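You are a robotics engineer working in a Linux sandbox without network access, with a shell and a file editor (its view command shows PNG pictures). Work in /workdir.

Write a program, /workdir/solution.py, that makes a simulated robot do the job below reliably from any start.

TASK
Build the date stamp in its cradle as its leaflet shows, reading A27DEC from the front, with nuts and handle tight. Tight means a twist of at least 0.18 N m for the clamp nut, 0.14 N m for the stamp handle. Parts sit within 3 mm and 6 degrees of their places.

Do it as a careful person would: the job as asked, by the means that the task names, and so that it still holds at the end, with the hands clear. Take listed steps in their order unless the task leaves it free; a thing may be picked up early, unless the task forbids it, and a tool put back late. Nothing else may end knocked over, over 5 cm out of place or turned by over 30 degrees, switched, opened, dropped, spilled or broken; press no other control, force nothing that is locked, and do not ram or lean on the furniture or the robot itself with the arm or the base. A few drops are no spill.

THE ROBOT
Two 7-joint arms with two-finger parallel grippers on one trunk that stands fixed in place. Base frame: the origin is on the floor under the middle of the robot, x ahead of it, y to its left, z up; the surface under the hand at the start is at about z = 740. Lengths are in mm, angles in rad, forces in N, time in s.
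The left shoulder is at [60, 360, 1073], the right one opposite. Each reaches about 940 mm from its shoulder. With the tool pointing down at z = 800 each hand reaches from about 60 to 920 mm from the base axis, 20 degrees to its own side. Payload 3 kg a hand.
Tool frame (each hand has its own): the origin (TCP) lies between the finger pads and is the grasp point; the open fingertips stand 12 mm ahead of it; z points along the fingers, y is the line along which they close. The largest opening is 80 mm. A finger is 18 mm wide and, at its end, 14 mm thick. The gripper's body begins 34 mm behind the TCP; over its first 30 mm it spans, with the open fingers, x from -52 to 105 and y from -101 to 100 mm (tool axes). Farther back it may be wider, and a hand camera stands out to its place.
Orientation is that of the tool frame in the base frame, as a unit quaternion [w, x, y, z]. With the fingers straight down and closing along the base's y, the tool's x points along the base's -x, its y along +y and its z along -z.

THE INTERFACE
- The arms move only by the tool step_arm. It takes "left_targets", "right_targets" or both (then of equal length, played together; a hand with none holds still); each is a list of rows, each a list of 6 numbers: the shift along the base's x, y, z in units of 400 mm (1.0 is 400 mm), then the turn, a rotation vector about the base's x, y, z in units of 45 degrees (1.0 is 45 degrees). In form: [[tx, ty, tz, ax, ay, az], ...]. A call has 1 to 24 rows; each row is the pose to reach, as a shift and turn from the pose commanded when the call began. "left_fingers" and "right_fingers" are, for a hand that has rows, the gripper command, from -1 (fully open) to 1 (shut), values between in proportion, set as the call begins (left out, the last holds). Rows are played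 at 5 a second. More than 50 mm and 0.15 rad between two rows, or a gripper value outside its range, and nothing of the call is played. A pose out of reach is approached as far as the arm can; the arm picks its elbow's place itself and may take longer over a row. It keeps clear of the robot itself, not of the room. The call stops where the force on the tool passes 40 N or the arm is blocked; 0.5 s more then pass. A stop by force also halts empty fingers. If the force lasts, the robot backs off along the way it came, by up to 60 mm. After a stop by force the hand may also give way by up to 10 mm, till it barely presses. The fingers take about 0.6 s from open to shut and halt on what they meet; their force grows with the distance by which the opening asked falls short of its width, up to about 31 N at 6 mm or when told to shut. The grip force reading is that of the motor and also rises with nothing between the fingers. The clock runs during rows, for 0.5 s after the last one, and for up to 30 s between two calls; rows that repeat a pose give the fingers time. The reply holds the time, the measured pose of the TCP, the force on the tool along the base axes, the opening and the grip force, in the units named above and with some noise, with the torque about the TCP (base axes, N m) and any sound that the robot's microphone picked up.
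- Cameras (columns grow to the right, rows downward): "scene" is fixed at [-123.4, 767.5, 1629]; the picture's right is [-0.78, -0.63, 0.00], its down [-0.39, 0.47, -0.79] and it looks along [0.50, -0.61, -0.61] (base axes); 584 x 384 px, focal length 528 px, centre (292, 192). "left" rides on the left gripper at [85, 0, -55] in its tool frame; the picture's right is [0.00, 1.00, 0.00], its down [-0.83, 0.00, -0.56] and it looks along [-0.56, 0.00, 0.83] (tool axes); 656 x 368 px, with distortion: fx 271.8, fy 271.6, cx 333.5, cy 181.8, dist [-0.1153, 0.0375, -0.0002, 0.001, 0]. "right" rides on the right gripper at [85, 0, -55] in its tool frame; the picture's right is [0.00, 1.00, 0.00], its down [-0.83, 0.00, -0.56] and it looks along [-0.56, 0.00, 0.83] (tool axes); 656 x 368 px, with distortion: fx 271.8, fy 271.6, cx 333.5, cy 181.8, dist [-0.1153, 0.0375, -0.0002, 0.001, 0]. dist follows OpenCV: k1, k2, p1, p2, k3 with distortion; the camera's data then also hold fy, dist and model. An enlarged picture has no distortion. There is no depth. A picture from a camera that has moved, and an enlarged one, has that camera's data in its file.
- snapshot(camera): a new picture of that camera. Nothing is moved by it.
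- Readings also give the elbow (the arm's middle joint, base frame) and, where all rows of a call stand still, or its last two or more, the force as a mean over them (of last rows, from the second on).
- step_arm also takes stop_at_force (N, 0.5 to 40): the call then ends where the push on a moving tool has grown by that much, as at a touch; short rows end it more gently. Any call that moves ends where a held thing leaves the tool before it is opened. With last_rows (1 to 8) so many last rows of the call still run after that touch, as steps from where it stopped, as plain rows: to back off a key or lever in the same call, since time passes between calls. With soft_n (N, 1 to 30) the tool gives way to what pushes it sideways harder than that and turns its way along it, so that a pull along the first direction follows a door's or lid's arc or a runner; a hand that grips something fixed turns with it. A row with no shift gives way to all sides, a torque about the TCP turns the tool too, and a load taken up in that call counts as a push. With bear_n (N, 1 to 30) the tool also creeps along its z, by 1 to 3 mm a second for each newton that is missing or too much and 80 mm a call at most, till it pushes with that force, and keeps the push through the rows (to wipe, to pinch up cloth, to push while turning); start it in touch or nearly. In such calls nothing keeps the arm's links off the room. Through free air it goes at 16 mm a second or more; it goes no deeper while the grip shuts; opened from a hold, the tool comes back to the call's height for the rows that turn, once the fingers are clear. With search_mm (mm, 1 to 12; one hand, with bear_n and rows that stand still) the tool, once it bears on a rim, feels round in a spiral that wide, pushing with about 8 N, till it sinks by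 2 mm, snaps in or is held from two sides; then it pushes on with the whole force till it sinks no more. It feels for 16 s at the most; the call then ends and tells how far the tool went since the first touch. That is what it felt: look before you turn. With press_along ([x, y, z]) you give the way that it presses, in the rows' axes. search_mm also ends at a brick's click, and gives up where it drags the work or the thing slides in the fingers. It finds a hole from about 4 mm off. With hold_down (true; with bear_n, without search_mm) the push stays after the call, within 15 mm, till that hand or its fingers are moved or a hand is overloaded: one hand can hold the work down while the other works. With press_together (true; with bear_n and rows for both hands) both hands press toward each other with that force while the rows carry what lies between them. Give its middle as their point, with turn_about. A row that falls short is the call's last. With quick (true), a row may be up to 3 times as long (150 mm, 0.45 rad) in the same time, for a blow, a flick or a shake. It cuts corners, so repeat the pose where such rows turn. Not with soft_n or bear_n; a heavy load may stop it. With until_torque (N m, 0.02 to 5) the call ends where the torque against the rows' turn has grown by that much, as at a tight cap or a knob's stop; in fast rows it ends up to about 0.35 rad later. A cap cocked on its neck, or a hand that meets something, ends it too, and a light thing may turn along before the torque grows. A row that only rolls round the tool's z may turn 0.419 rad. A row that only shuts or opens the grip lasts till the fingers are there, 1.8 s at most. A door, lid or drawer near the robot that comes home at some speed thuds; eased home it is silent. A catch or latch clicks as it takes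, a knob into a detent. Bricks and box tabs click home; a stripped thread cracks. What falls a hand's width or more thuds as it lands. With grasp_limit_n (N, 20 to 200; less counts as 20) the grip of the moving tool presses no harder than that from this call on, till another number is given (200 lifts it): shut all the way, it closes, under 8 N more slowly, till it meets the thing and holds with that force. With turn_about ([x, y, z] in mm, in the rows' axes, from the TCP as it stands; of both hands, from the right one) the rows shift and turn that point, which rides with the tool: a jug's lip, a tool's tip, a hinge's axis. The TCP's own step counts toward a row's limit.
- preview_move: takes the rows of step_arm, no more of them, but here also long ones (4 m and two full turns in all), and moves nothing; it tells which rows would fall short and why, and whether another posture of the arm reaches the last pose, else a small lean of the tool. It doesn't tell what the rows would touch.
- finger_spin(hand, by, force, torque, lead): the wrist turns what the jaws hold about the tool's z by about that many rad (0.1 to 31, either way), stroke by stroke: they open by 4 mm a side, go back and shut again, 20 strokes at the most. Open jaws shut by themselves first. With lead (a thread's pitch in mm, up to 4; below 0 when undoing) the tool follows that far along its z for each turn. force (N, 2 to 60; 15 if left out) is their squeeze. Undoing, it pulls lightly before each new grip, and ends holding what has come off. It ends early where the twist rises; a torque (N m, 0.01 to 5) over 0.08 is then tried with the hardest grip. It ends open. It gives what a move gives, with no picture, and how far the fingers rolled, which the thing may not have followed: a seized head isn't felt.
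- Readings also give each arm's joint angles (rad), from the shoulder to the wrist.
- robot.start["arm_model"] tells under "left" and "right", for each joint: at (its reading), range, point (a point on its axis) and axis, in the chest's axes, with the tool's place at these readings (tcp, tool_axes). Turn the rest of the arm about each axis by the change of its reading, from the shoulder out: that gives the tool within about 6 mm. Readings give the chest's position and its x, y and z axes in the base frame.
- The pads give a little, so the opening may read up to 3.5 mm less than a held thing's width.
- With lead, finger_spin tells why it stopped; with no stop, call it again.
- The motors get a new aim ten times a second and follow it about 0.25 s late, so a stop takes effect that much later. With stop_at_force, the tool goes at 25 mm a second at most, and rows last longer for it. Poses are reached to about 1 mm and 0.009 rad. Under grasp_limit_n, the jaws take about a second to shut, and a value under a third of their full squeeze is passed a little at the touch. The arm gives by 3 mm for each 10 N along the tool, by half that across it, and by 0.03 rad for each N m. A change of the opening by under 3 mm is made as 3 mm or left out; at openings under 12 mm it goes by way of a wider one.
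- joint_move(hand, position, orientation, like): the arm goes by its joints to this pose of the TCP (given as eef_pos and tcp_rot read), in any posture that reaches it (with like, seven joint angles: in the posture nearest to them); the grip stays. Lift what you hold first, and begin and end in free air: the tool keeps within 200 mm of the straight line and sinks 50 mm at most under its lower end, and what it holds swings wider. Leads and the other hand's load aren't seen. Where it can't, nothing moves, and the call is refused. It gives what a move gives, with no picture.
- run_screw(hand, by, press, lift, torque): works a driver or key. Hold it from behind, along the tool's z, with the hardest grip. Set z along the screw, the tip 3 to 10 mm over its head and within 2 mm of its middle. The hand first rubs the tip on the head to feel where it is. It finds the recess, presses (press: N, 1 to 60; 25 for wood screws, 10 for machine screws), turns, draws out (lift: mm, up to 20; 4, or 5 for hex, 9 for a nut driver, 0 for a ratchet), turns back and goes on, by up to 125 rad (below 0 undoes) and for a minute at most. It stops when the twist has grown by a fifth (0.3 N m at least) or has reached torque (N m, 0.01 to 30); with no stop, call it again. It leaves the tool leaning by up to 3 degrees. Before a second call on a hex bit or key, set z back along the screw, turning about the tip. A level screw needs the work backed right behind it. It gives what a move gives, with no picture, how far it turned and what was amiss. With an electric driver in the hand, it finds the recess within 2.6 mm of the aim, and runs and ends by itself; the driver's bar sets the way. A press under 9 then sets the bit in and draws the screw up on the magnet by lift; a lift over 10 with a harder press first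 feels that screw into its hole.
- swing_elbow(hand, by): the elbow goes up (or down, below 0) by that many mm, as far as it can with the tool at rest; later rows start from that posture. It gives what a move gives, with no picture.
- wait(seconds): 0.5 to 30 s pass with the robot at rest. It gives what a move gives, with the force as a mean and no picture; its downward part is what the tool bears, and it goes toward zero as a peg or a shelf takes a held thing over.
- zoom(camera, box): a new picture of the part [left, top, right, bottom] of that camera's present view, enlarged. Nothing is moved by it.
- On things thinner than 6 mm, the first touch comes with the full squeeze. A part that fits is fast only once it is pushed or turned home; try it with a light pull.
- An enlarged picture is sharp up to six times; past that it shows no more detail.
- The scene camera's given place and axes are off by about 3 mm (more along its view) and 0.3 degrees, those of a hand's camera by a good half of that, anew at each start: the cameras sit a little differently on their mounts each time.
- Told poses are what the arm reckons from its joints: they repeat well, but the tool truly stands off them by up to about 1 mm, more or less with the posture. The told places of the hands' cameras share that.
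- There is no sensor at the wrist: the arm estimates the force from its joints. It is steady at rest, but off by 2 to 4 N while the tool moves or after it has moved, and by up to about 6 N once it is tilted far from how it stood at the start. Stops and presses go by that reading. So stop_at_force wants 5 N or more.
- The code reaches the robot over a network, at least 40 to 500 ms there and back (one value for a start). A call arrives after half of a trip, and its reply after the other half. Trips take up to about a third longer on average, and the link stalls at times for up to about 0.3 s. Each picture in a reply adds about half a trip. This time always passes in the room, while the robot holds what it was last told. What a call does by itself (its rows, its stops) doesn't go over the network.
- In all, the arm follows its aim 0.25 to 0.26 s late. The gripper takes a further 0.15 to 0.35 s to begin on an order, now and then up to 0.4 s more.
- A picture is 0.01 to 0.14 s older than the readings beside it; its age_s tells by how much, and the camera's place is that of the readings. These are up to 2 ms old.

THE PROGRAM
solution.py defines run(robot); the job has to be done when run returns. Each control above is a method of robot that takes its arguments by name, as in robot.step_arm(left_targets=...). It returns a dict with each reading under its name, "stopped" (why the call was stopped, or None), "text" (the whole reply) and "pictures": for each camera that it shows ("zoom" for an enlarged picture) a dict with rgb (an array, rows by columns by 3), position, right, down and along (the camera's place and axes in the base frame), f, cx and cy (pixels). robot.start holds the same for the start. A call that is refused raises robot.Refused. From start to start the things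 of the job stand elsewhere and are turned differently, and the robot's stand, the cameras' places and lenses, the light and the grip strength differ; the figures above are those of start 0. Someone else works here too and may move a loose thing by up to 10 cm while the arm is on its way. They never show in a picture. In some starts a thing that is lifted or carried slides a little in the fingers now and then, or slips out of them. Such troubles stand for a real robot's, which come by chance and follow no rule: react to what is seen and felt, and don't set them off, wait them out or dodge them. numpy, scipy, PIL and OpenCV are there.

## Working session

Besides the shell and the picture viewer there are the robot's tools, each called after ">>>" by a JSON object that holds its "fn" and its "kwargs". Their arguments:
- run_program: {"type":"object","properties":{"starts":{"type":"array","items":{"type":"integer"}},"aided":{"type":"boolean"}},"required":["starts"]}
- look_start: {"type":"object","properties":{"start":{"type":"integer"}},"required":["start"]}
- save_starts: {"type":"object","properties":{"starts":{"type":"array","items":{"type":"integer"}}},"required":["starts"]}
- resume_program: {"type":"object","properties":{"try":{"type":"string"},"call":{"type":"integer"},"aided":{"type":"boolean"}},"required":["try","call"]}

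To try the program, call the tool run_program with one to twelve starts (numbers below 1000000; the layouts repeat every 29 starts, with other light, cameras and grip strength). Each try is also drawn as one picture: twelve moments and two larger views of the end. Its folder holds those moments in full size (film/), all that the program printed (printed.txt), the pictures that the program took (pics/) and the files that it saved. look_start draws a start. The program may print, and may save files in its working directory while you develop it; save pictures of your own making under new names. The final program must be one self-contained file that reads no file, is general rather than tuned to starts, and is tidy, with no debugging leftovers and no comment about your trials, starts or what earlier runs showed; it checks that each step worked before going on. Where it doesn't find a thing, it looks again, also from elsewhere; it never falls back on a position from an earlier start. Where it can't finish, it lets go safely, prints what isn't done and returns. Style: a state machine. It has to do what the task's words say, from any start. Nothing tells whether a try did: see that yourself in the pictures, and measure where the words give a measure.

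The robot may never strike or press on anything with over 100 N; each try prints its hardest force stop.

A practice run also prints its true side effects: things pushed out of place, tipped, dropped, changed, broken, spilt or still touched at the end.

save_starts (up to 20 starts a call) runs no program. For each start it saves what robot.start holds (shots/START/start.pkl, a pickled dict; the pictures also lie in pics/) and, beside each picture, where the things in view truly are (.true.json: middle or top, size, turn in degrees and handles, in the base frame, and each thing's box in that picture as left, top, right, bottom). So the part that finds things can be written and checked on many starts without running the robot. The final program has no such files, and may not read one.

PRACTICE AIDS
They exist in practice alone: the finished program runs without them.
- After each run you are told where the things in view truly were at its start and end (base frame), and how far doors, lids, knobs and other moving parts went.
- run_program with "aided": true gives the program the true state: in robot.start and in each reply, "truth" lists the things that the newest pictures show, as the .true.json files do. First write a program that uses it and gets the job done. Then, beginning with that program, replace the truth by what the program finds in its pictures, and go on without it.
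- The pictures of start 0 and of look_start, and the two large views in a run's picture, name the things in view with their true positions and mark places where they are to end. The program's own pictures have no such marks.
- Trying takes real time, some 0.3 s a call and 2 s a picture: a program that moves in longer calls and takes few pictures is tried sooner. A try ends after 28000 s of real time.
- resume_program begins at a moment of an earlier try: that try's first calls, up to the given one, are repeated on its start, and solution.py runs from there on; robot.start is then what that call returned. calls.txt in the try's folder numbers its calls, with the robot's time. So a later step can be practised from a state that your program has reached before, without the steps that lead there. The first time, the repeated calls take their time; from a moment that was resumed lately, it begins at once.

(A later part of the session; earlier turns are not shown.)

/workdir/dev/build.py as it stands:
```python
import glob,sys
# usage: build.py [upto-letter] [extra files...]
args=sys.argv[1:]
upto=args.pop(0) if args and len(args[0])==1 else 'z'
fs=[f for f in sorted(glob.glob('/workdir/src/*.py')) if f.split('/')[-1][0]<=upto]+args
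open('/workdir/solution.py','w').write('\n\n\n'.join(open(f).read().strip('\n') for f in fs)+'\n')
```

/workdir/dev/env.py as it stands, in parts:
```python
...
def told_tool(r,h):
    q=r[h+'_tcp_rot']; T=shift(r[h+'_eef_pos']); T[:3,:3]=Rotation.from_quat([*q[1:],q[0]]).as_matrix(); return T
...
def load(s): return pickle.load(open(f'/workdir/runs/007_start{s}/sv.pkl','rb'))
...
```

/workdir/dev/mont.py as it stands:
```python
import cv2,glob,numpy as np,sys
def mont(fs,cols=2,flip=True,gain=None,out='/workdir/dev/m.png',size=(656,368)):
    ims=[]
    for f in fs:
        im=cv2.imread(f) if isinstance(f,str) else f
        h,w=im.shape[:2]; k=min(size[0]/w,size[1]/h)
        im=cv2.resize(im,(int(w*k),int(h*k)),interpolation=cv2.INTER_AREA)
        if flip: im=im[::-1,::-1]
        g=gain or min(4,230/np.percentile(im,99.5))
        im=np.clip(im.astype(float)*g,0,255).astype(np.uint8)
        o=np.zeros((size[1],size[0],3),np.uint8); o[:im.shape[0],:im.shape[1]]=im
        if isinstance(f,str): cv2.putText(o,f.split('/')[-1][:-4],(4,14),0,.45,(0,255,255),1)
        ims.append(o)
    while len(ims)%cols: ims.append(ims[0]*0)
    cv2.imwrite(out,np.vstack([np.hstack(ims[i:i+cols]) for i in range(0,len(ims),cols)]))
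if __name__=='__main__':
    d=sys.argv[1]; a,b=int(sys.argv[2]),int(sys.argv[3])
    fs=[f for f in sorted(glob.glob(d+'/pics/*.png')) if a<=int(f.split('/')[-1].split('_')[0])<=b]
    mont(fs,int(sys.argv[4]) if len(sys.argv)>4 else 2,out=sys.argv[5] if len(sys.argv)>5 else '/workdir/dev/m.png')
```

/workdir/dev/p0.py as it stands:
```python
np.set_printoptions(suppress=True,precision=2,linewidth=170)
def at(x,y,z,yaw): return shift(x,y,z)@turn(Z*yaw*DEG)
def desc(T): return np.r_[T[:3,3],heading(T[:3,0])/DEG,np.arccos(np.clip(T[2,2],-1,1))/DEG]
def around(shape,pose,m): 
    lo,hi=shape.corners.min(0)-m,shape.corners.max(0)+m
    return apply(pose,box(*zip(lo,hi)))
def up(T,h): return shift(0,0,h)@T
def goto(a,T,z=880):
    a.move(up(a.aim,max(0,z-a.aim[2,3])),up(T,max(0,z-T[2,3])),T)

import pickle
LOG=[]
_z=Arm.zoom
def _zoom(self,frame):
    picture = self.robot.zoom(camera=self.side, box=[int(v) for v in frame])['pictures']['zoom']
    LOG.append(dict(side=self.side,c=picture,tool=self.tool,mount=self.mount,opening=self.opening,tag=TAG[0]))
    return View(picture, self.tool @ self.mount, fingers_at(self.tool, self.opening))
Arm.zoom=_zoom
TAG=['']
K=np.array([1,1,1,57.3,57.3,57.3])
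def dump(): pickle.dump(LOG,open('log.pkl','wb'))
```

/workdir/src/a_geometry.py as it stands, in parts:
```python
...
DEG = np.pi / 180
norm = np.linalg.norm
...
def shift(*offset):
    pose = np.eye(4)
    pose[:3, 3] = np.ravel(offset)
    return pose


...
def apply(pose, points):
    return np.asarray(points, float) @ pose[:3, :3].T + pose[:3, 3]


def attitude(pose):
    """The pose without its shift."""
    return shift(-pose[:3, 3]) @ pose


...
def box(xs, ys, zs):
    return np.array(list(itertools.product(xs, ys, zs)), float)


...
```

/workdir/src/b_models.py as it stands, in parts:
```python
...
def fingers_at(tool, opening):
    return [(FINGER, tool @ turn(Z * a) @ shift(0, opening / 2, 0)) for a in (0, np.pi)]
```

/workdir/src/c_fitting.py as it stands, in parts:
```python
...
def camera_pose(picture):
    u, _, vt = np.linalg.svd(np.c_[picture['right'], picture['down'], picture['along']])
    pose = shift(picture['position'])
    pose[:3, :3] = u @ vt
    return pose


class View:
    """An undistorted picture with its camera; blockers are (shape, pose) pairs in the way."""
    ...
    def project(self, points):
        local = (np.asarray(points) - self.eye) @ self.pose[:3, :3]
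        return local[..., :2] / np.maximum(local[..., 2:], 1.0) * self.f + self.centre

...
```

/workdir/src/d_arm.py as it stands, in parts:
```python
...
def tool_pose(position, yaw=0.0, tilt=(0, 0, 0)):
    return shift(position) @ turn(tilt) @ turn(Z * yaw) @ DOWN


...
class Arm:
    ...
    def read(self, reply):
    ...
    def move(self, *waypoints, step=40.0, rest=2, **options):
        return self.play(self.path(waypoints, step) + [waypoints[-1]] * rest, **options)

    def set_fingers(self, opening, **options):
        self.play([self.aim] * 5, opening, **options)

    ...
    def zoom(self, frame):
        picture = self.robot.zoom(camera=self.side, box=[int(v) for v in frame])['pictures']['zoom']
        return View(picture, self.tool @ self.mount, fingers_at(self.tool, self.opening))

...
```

>>> {"fn": "resume_program", "kwargs": {"try": "012_start0", "call": 162}}

```text
start 0: the program ran to its end; ended at 827 s after 165 calls; force stops 0; side effects: stamp nut0 is still touched; picture: runs/015_start0/film.png
truly, at the start (base frame, mm): type frame middle [476.0, -179.0, 762.0], turned 81.0 degrees; letter a type middle [723.0, 314.0, 756.0], turned -130.0 degrees; figure two type middle [520.0, 26.0, 756.0], turned -26.0 degrees; figure seven type middle [448.0, -22.0, 756.0], turned 172.0 degrees; letter d type middle [726.0, 161.0, 756.0], turned -143.0 degrees; letter e type middle [455.0, 88.0, 756.0], turned 67.0 degrees; letter c type middle [542.0, -143.0, 756.0], turned 112.0 degrees; clear cover middle [557.0, -459.0, 759.0], turned 113.0 degrees; clamp nut middle [724.0, -193.0, 749.0], turned 29.0 degrees; clamp nut middle [628.0, -234.0, 749.0], turned -110.0 degrees; stamp handle middle [790.0, -415.0, 755.0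], turned 85.0 degrees; cover rest middle [540.0, -388.0, 746.0], turned -58.0 degrees; letter b type middle [640.0, 230.0, 762.0], turned -90.0 degrees; figure four type middle [520.0, 170.0, 762.0], turned -90.0 degrees; figure three type middle [520.0, 210.0, 762.0], turned -90.0 degrees; letter holder middle [640.0, 190.0, 749.0], turned -90.0 degrees
truly, at the end (base frame, mm): type frame middle [635.0, -75.0, 782.0], turned 90.0 degrees; letter a type middle [635.0, -27.0, 772.0], turned -90.0 degrees; figure two type middle [635.0, -46.0, 772.0], turned -90.0 degrees; figure seven type middle [635.0, -66.0, 772.0], turned -90.0 degrees; letter d type middle [635.0, -85.0, 772.0], turned -90.0 degrees; letter e type middle [635.0, -105.0, 772.0], turned -90.0 degrees; letter c type middle [635.0, -124.0, 772.0], turned -90.0 degrees; clear cover middle [635.0, -76.0, 796.0], turned 89.0 degrees; clamp nut middle [635.0, -2.0, 805.0], turned -20.0 degrees; letter holder middle [640.0, 190.0, 749.0], turned -90.0 degrees; figure four type middle [520.0, 170.0, 762.0], turned -90.0 degrees; figure holder middle [520.0, 190.0, 749.0], turned -90.0 degrees; letter b type middle [640.0, 230.0, 762.0], turned -90.0 degrees; figure three type middle [520.0, 210.0, 762.0], turned -90.0 degrees; date stamp leaflet middle [894.0, -80.0, 873.0], turned -79.0 degrees
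['fingers rolled: 7.994', 'strokes: 4'] [-0.02 -0.56  1.32 13.75  0.73] 0.84 815.7 415.7
seen [ 723.88 -192.97  740.34   29.05    0.  ] 0.82
 down False [ 0.42  0.67  2.06  0.47  0.07 -0.11] [-0.4 -0.6  2.8]
 shut 25.2 [-0.2 -0.4  3.5]
 held [ 0.51 -0.39  1.95  0.38  0.28 -0.11] [ 0.64 -0.17  1.88  0.55  0.32 -0.07] 0.77
 over [-0.12  0.09  0.11  0.13 -0.13 -0.16] [ 0.6 -0.7 -0.2]
 in True [-0.22  0.59  7.71  0.02 -0.24 -0.16] [ 0.8 -1.3  1.4]
['fingers rolled: 17.279', 'strokes: 7'] [0.26 0.39 4.54 7.58 0.74] 1.99 819.4 495.9
['fingers rolled: 15.708', 'strokes: 6'] [0.29 0.26 1.52 6.62 0.75] 1.99 817.1 559.0
['fingers rolled: 4.643', 'strokes: 3'] [ 0.37  0.47  0.09 11.81  0.72] -0.39 815.9 593.8
['fingers rolled: 3.351', 'strokes: 6', 'stopped: it turns too hard, or the strokes slip, at about 0.38 N m'] [-0.16  0.08  0.78 16.07  0.71] -0.38 814.0 639.6
['fingers rolled: 0.157', 'strokes: 3', 'stopped: it turns too hard, or the strokes slip, at about 0.43 N m'] [-0.22 -0.5   0.7  12.5   0.79] 0.7 814.2 662.5
['fingers rolled: 0.017', 'strokes: 2', 'stopped: the twist at the wrist rose to the torque asked for'] [ 0.12 -0.26  0.81 13.35  0.78] 0.53 814.2 677.6
['fingers rolled: 0.017', 'strokes: 2', 'stopped: the twist at the wrist rose to the torque asked for'] [ 0.23  0.    0.74 12.28  0.79] 0.68 814.6 692.6
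free [-2.75  0.43]
shut [1.5  4.15] 25.2 [ 0.3   0.13  0.81 12.61  0.73]
0 [] [34.8   6.52] -94.3 25.2 [ 0.76 11.76  0.75]
1 [] [30.2   4.02] -96.6 25.5 [ 0.61 11.36  0.75]
2 [] [28.    3.41] -99.0 25.5 [ 0.6  11.06  0.73]
3 [] [22.6   2.94] -101.2 25.9 [ 0.56 11.01  0.72]
4 [] [30.2   2.64] -103.8 25.9 [ 0.53 10.82  0.7 ]
5 [] [28.6   3.44] -106.1 26.2 [ 0.53 10.84  0.71]
6 [] [23.    3.03] -108.4 26.2 [ 0.54 10.8   0.72]
7 [] [26.2   1.33] -110.4 26.2 [0.53 7.41 0.71]
8 [] [16.8   2.32] -112.8 26.2 [ 0.5  11.22  0.72]
9 [] [12.6  2.5] -115.2 25.9 [ 0.51 11.11  0.73]
10 [] [6.   3.16] -117.5 25.9 [0.52 7.32 0.69]
11 [] [7.6 0.8] -119.8 25.5 [ 0.57 11.7   0.72]
12 [] [7.2 2.4] -122.2 25.5 [0.53 7.13 0.73]
13 [] [3.4  1.62] -124.5 25.2 [ 0.46 11.14  0.72]
14 [] [-3.6   2.15] -126.8 24.8 [ 0.46 11.24  0.72]
15 [] [-17.4    1.96] -129.3 24.5 [ 0.48 11.21  0.72]
```

```bash
cd /workdir && head -18 runs/015_start0/printed.txt
```

```text
['fingers rolled: 7.994', 'strokes: 4'] [-0.02 -0.56  1.32 13.75  0.73] 0.84 815.7 415.7
seen [ 723.88 -192.97  740.34   29.05    0.  ] 0.82
 down False [ 0.42  0.67  2.06  0.47  0.07 -0.11] [-0.4 -0.6  2.8]
 shut 25.2 [-0.2 -0.4  3.5]
 held [ 0.51 -0.39  1.95  0.38  0.28 -0.11] [ 0.64 -0.17  1.88  0.55  0.32 -0.07] 0.77
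 over [-0.12  0.09  0.11  0.13 -0.13 -0.16] [ 0.6 -0.7 -0.2]
 in True [-0.22  0.59  7.71  0.02 -0.24 -0.16] [ 0.8 -1.3  1.4]
['fingers rolled: 17.279', 'strokes: 7'] [0.26 0.39 4.54 7.58 0.74] 1.99 819.4 495.9
['fingers rolled: 15.708', 'strokes: 6'] [0.29 0.26 1.52 6.62 0.75] 1.99 817.1 559.0
['fingers rolled: 4.643', 'strokes: 3'] [ 0.37  0.47  0.09 11.81  0.72] -0.39 815.9 593.8
['fingers rolled: 3.351', 'strokes: 6', 'stopped: it turns too hard, or the strokes slip, at about 0.38 N m'] [-0.16  0.08  0.78 16.07  0.71] -0.38 814.0 639.6
['fingers rolled: 0.157', 'strokes: 3', 'stopped: it turns too hard, or the strokes slip, at about 0.43 N m'] [-0.22 -0.5   0.7  12.5   0.79] 0.7 814.2 662.5
['fingers rolled: 0.017', 'strokes: 2', 'stopped: the twist at the wrist rose to the torque asked for'] [ 0.12 -0.26  0.81 13.35  0.78] 0.53 814.2 677.6
['fingers rolled: 0.017', 'strokes: 2', 'stopped: the twist at the wrist rose to the torque asked for'] [ 0.23  0.    0.74 12.28  0.79] 0.68 814.6 692.6
free [-2.75  0.43]
shut [1.5  4.15] 25.2 [ 0.3   0.13  0.81 12.61  0.73]
0 [] [34.8   6.52] -94.3 25.2 [ 0.76 11.76  0.75]
1 [] [30.2   4.02] -96.6 25.5 [ 0.61 11.36  0.75]
```

```bash
cd /workdir
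cat > dev/p7.py <<'E'
def run(robot):
    L=Arm(robot,'left'); L.set_fingers(30)
    P=np.array([600,430,880.])
    for yaw,tilts in ((0,(25,35,45,55)),(-45,(35,)),(-90,(25,40)),(-135,(40,)),(-180,(45,55,65,75,85))):
        for t in tilts:
            T=tool_pose(P,yaw*DEG,-Y*t*DEG)
            b=apply(attitude(T),box((-52,105),(-101,100),(-64,-34)))[:,2].min()
            h=max(-b,13)
            if t==tilts[0]: L.move(shift(0,0,880-L.aim[2,3])@L.aim,T,rest=0)
            s=L.move(up(L.aim,25) ,up(T,-140+h+30),up(T,-140+h+8))
            j=L.joints
            s2=L.move(up(T,-140+5),step=4,stop_at_force=6)
            print(yaw,t,'box',round(-b,1),'touch',round(L.tool[2,3]-740.7,1),s,bool(s2),j)
    L.move(up(L.aim,30)); robot.zoom(camera='scene',box=[60,120,300,300])
E
python3 dev/build.py d dev/p0.py dev/p7.py
```

```text
(no output)
```

>>> {"fn": "run_program", "kwargs": {"starts": [0]}}

```text
start 0: the program ran to its end; ended at 51 s after 35 calls; force stops 1, the hardest at 40 N; side effects: none; picture: runs/016_start0/film.png
truly, at the start (base frame, mm): type frame middle [476.0, -179.0, 762.0], turned 81.0 degrees; letter a type middle [723.0, 314.0, 756.0], turned -130.0 degrees; figure two type middle [520.0, 26.0, 756.0], turned -26.0 degrees; figure seven type middle [448.0, -22.0, 756.0], turned 172.0 degrees; letter d type middle [726.0, 161.0, 756.0], turned -143.0 degrees; letter e type middle [455.0, 88.0, 756.0], turned 67.0 degrees; letter c type middle [542.0, -143.0, 756.0], turned 112.0 degrees; clear cover middle [557.0, -459.0, 759.0], turned 113.0 degrees; clamp nut middle [724.0, -193.0, 749.0], turned 29.0 degrees; clamp nut middle [628.0, -234.0, 749.0], turned -110.0 degrees; stamp handle middle [790.0, -415.0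, 755.0], turned 85.0 degrees; cover rest middle [540.0, -388.0, 746.0], turned -58.0 degrees; letter b type middle [640.0, 230.0, 762.0], turned -90.0 degrees; figure four type middle [520.0, 170.0, 762.0], turned -90.0 degrees; figure three type middle [520.0, 210.0, 762.0], turned -90.0 degrees; letter holder middle [640.0, 190.0, 749.0], turned -90.0 degrees
truly, at the end (base frame, mm): type frame middle [476.0, -179.0, 762.0], turned 81.0 degrees; letter a type middle [723.0, 314.0, 756.0], turned -130.0 degrees; figure two type middle [520.0, 26.0, 756.0], turned -26.0 degrees; figure seven type middle [448.0, -22.0, 756.0], turned 172.0 degrees; letter d type middle [726.0, 161.0, 756.0], turned -143.0 degrees; letter e type middle [455.0, 88.0, 756.0], turned 67.0 degrees; letter c type middle [542.0, -143.0, 756.0], turned 112.0 degrees; clear cover middle [557.0, -459.0, 759.0], turned 113.0 degrees; clamp nut middle [724.0, -193.0, 749.0], turned 29.0 degrees; clamp nut middle [628.0, -234.0, 749.0], turned -110.0 degrees; stamp handle middle [790.0, -415.0, 755.0], turned 85.0 degrees; cover rest middle [540.0, -388.0, 746.0], turned -58.0 degrees; letter b type middle [640.0, 230.0, 762.0], turned -90.0 degrees; figure three type middle [520.0, 210.0, 762.0], turned -90.0 degrees; letter holder middle [640.0, 190.0, 749.0], turned -90.0 degrees; figure holder middle [520.0, 190.0, 749.0], turned -90.0 degrees
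0 25 box 13.6 touch 14.9 None True [-0.3   0.62  0.17  2.4   0.08 -0.31 -0.26]
0 35 box 32.4 touch 22.8 None True [-0.41  0.65  0.24  2.46 -0.01 -0.55 -0.25]
0 45 box 50.2 touch 56.0 fell short True [-0.51  0.62  0.36  2.49  0.08 -0.57 -0.36]
0 55 box 66.5 touch 82.5 fell short True [-0.5   0.55  0.34  2.52 -0.01 -0.56 -0.26]
-45 35 box 55.7 touch 25.2 None True [-0.27  0.56  0.07  2.49 -0.17 -0.52 -0.83]
-90 25 box 11.9 touch 23.3 stopped in row 8 (left hand): the force on the tool passed its limit at 40 N (the readings are from after the stop); the commanded pose is now the measured one True [-0.14  0.62 -0.1   2.38 -0.51 -0.31 -1.27]
-90 40 box 38.9 touch 61.6 fell short True [-0.45  0.59  0.29  2.5   0.   -0.56 -1.84]
-135 40 box 43.5 touch 90.9 fell short True [-0.54  0.53  0.39  2.54  0.03 -0.58 -2.66]
-180 45 box 12.7 touch 137.2 fell short True [-0.62  0.42  0.46  2.59  0.   -0.57 -3.26]
-180 55 box 23.1 touch 147.3 fell short True [-0.67  0.4   0.51  2.6  -0.   -0.57 -3.29]
-180 65 box 32.8 touch 161.5 fell short True [-0.72  0.38  0.56  2.61  0.01 -0.58 -3.31]
-180 75 box 41.4 touch 179.0 fell short True [-0.81  0.36  0.65  2.62 -0.   -0.57 -3.32]
-180 85 box 48.8 touch 196.9 fell short True [-0.92  0.33  0.76  2.64  0.02 -0.57 -3.35]
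```

```bash
cd /workdir && cat > dev/p7.py <<'E'
def run(robot):
    L=Arm(robot,'left'); L.set_fingers(30)
    P=np.array([520,445,880.])
    for yaw,tilts in ((0,(45,55,65,75,85)),(-45,(50,)),(-90,(30,45)),(-135,(45,)),(-180,(30,45,60))):
        for t in tilts:
            T=tool_pose(P,yaw*DEG,Y*t*DEG)
            b=apply(attitude(T),box((-52,105),(-101,100),(-64,-34)))[:,2].min()
            h=max(-b,13)
            if t==tilts[0]: L.move(shift(0,0,880-L.aim[2,3])@L.aim,T,rest=0)
            s=L.move(up(L.aim,25) ,up(T,-140+h+40),up(T,-140+h+15))
            if s: print(s,L.joints); return
            j=L.joints
            s2=L.move(up(T,-140+5),step=4,stop_at_force=6)
            print(yaw,t,'box',round(-b,1),'touch',round(L.tool[2,3]-740.7,1),s,bool(s2),j)
            if t==75: robot.zoom(camera='scene',box=[90,190,290,322])
    L.move(up(L.aim,30))
E
python3 dev/build.py d dev/p0.py dev/p7.py
```

```text
(no output)
```

>>> {"fn": "run_program", "kwargs": {"starts": [0]}}

```text
start 0: the program ran to its end; ended at 69 s after 33 calls; force stops 0; side effects: none; picture: runs/017_start0/film.png
truly, at the start (base frame, mm): type frame middle [476.0, -179.0, 762.0], turned 81.0 degrees; letter a type middle [723.0, 314.0, 756.0], turned -130.0 degrees; figure two type middle [520.0, 26.0, 756.0], turned -26.0 degrees; figure seven type middle [448.0, -22.0, 756.0], turned 172.0 degrees; letter d type middle [726.0, 161.0, 756.0], turned -143.0 degrees; letter e type middle [455.0, 88.0, 756.0], turned 67.0 degrees; letter c type middle [542.0, -143.0, 756.0], turned 112.0 degrees; clear cover middle [557.0, -459.0, 759.0], turned 113.0 degrees; clamp nut middle [724.0, -193.0, 749.0], turned 29.0 degrees; clamp nut middle [628.0, -234.0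, 749.0], turned -110.0 degrees; stamp handle middle [790.0, -415.0, 755.0], turned 85.0 degrees; cover rest middle [540.0, -388.0, 746.0], turned -58.0 degrees; letter b type middle [640.0, 230.0, 762.0], turned -90.0 degrees; figure four type middle [520.0, 170.0, 762.0], turned -90.0 degrees; figure three type middle [520.0, 210.0, 762.0], turned -90.0 degrees; letter holder middle [640.0, 190.0, 749.0], turned -90.0 degrees
truly, at the end (base frame, mm): type frame middle [476.0, -179.0, 762.0], turned 81.0 degrees; letter a type middle [723.0, 314.0, 756.0], turned -130.0 degrees; figure two type middle [520.0, 26.0, 756.0], turned -26.0 degrees; figure seven type middle [448.0, -22.0, 756.0], turned 172.0 degrees; letter d type middle [726.0, 161.0, 756.0], turned -143.0 degrees; letter e type middle [455.0, 88.0, 756.0], turned 67.0 degrees; letter c type middle [542.0, -143.0, 756.0], turned 112.0 degrees; clear cover middle [557.0, -459.0, 759.0], turned 113.0 degrees; clamp nut middle [724.0, -193.0, 749.0], turned 29.0 degrees; clamp nut middle [628.0, -234.0, 749.0], turned -110.0 degrees; stamp handle middle [790.0, -415.0, 755.0], turned 85.0 degrees; figure three type middle [520.0, 210.0, 762.0], turned -90.0 degrees; letter b type middle [640.0, 230.0, 762.0], turned -90.0 degrees; figure holder middle [520.0, 190.0, 749.0], turned -90.0 degrees; figure four type middle [520.0, 170.0, 762.0], turned -90.0 degrees; cover rest middle [540.0, -388.0, 746.0], turned -58.0 degrees
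0 45 box 12.7 touch 15.0 None True [-0.08  0.73 -0.07  1.84 -0.06  1.35 -0.11]
0 55 box 23.1 touch 16.7 None True [-0.07  0.83 -0.07  1.67 -0.07  1.59 -0.12]
0 65 box 32.8 touch 27.9 None True [-0.07  0.94 -0.07  1.5  -0.07  1.83 -0.12]
0 75 box 41.4 touch 38.6 None True [-0.06  1.06 -0.08  1.32 -0.09  2.06 -0.14]
0 85 box 48.8 touch 47.3 None True [-0.06  1.2  -0.08  1.12 -0.11  2.29 -0.16]
-45 50 box 60.5 touch 30.7 None True [-0.23  0.69  0.1   1.78 -0.16  1.55 -0.83]
-90 30 box 20.6 touch 25.1 None True [-0.36  0.57  0.2   2.08 -0.22  1.04 -1.57]
-90 45 box 46.7 touch 41.4 None True [-0.32  0.67  0.2   1.85 -0.21  1.42 -1.57]
-135 45 box 78.5 touch 28.4 None True [-0.43  0.62  0.32  1.87 -0.25  1.49 -2.32]
-180 30 box 23.1 touch 14.8 None True [-0.56  0.6   0.41  2.08 -0.36  1.07 -3.04]
-180 45 box 50.2 touch 32.5 None True [-0.51  0.7   0.4   1.85 -0.32  1.46 -3.06]
-180 60 box 73.9 touch 59.6 None True [-0.44  0.83  0.37  1.62 -0.3   1.82 -3.06]
```

```bash
cd /workdir
cat > dev/m1.py <<'E'
exec(open('dev/env.py').read())
def svviews(s,tag='survey'):
    d=load(s); return [View(e['c'],camera_pose(e['c']),fingers_at(told_tool(e['r'],e['h']),80)) for e in d['shots'] if e['tag']==tag],d['truth']
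def chroma(view,sig=1.0):
    r,g,b=np.log(cv2.GaussianBlur(view.rgb.astype(np.float32),(0,0),sig)+4).transpose(2,0,1)
    return np.dstack([r-b,g-(r+b)/2,(r+g+b)/3])
def mblur(x,m,s): return cv2.GaussianBlur(x*m,(0,0),s)/(cv2.GaussianBlur(m,(0,0),s)+1e-4)
if __name__=='__main__':
  ims=[]
  for s in map(int,sys.argv[1:]):
    vs,tr=svviews(s); c=[t for t in tr if 'clear' in t['name']][0]['centre']
    v=min(vs,key=lambda v:norm(v.project(np.array(c))-v.size/2))
    ch=chroma(v); flat=ch[::4,::4].reshape(-1,3); ref=np.median(flat,0)
    for _ in range(3): ref=np.median(flat[norm(flat[:,:2]-ref[:2],axis=1)<.1],0)
    w,g,l=(ch-ref).transpose(2,0,1)
    table=((abs(w+.03)<.16)&(abs(g)<.09)&(l>-.9)).astype(np.float32)
    l=l-mblur(l,table,25)
    o=np.zeros_like(v.rgb); o[:]=(120,80,60)
    neutral=(w>.13)&(w<.6)&(g<.09)
    o[neutral]=(255,255,255); o[(l<-.8)|(neutral&(l<-.35))]=0
    o[(g>.09)&(w<.6)]=(0,160,0); o[(w>.55)&(g<-.1)]=(0,0,255); o[(w>.6)&(g>-.1)]=(0,110,190); o[(w>.8)&(g>.15)]=(0,255,255); o[w<-.25]=(255,0,0)
    t=g-.5*w*0.3-.1*l
    green=cv2.erode(((g>.09)&(w<.6)).astype(np.float32),np.ones((5,5))); table=cv2.erode(table,np.ones((5,5)))
    e=sum(m*(mblur(t,m,1.2)-mblur(t,m,12)) for m in (table,green))
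    ims+=[np.clip(v.rgb[...,::-1]*1.7,0,255).astype(np.uint8),o,cv2.cvtColor(np.uint8(127+127*np.clip(e/.025,-1,1)),cv2.COLOR_GRAY2BGR)]
  mont(ims,3,gain=1,size=(520,296))
E
python3 dev/m1.py 1 7 10 16 22
```

```text
(no output)
```

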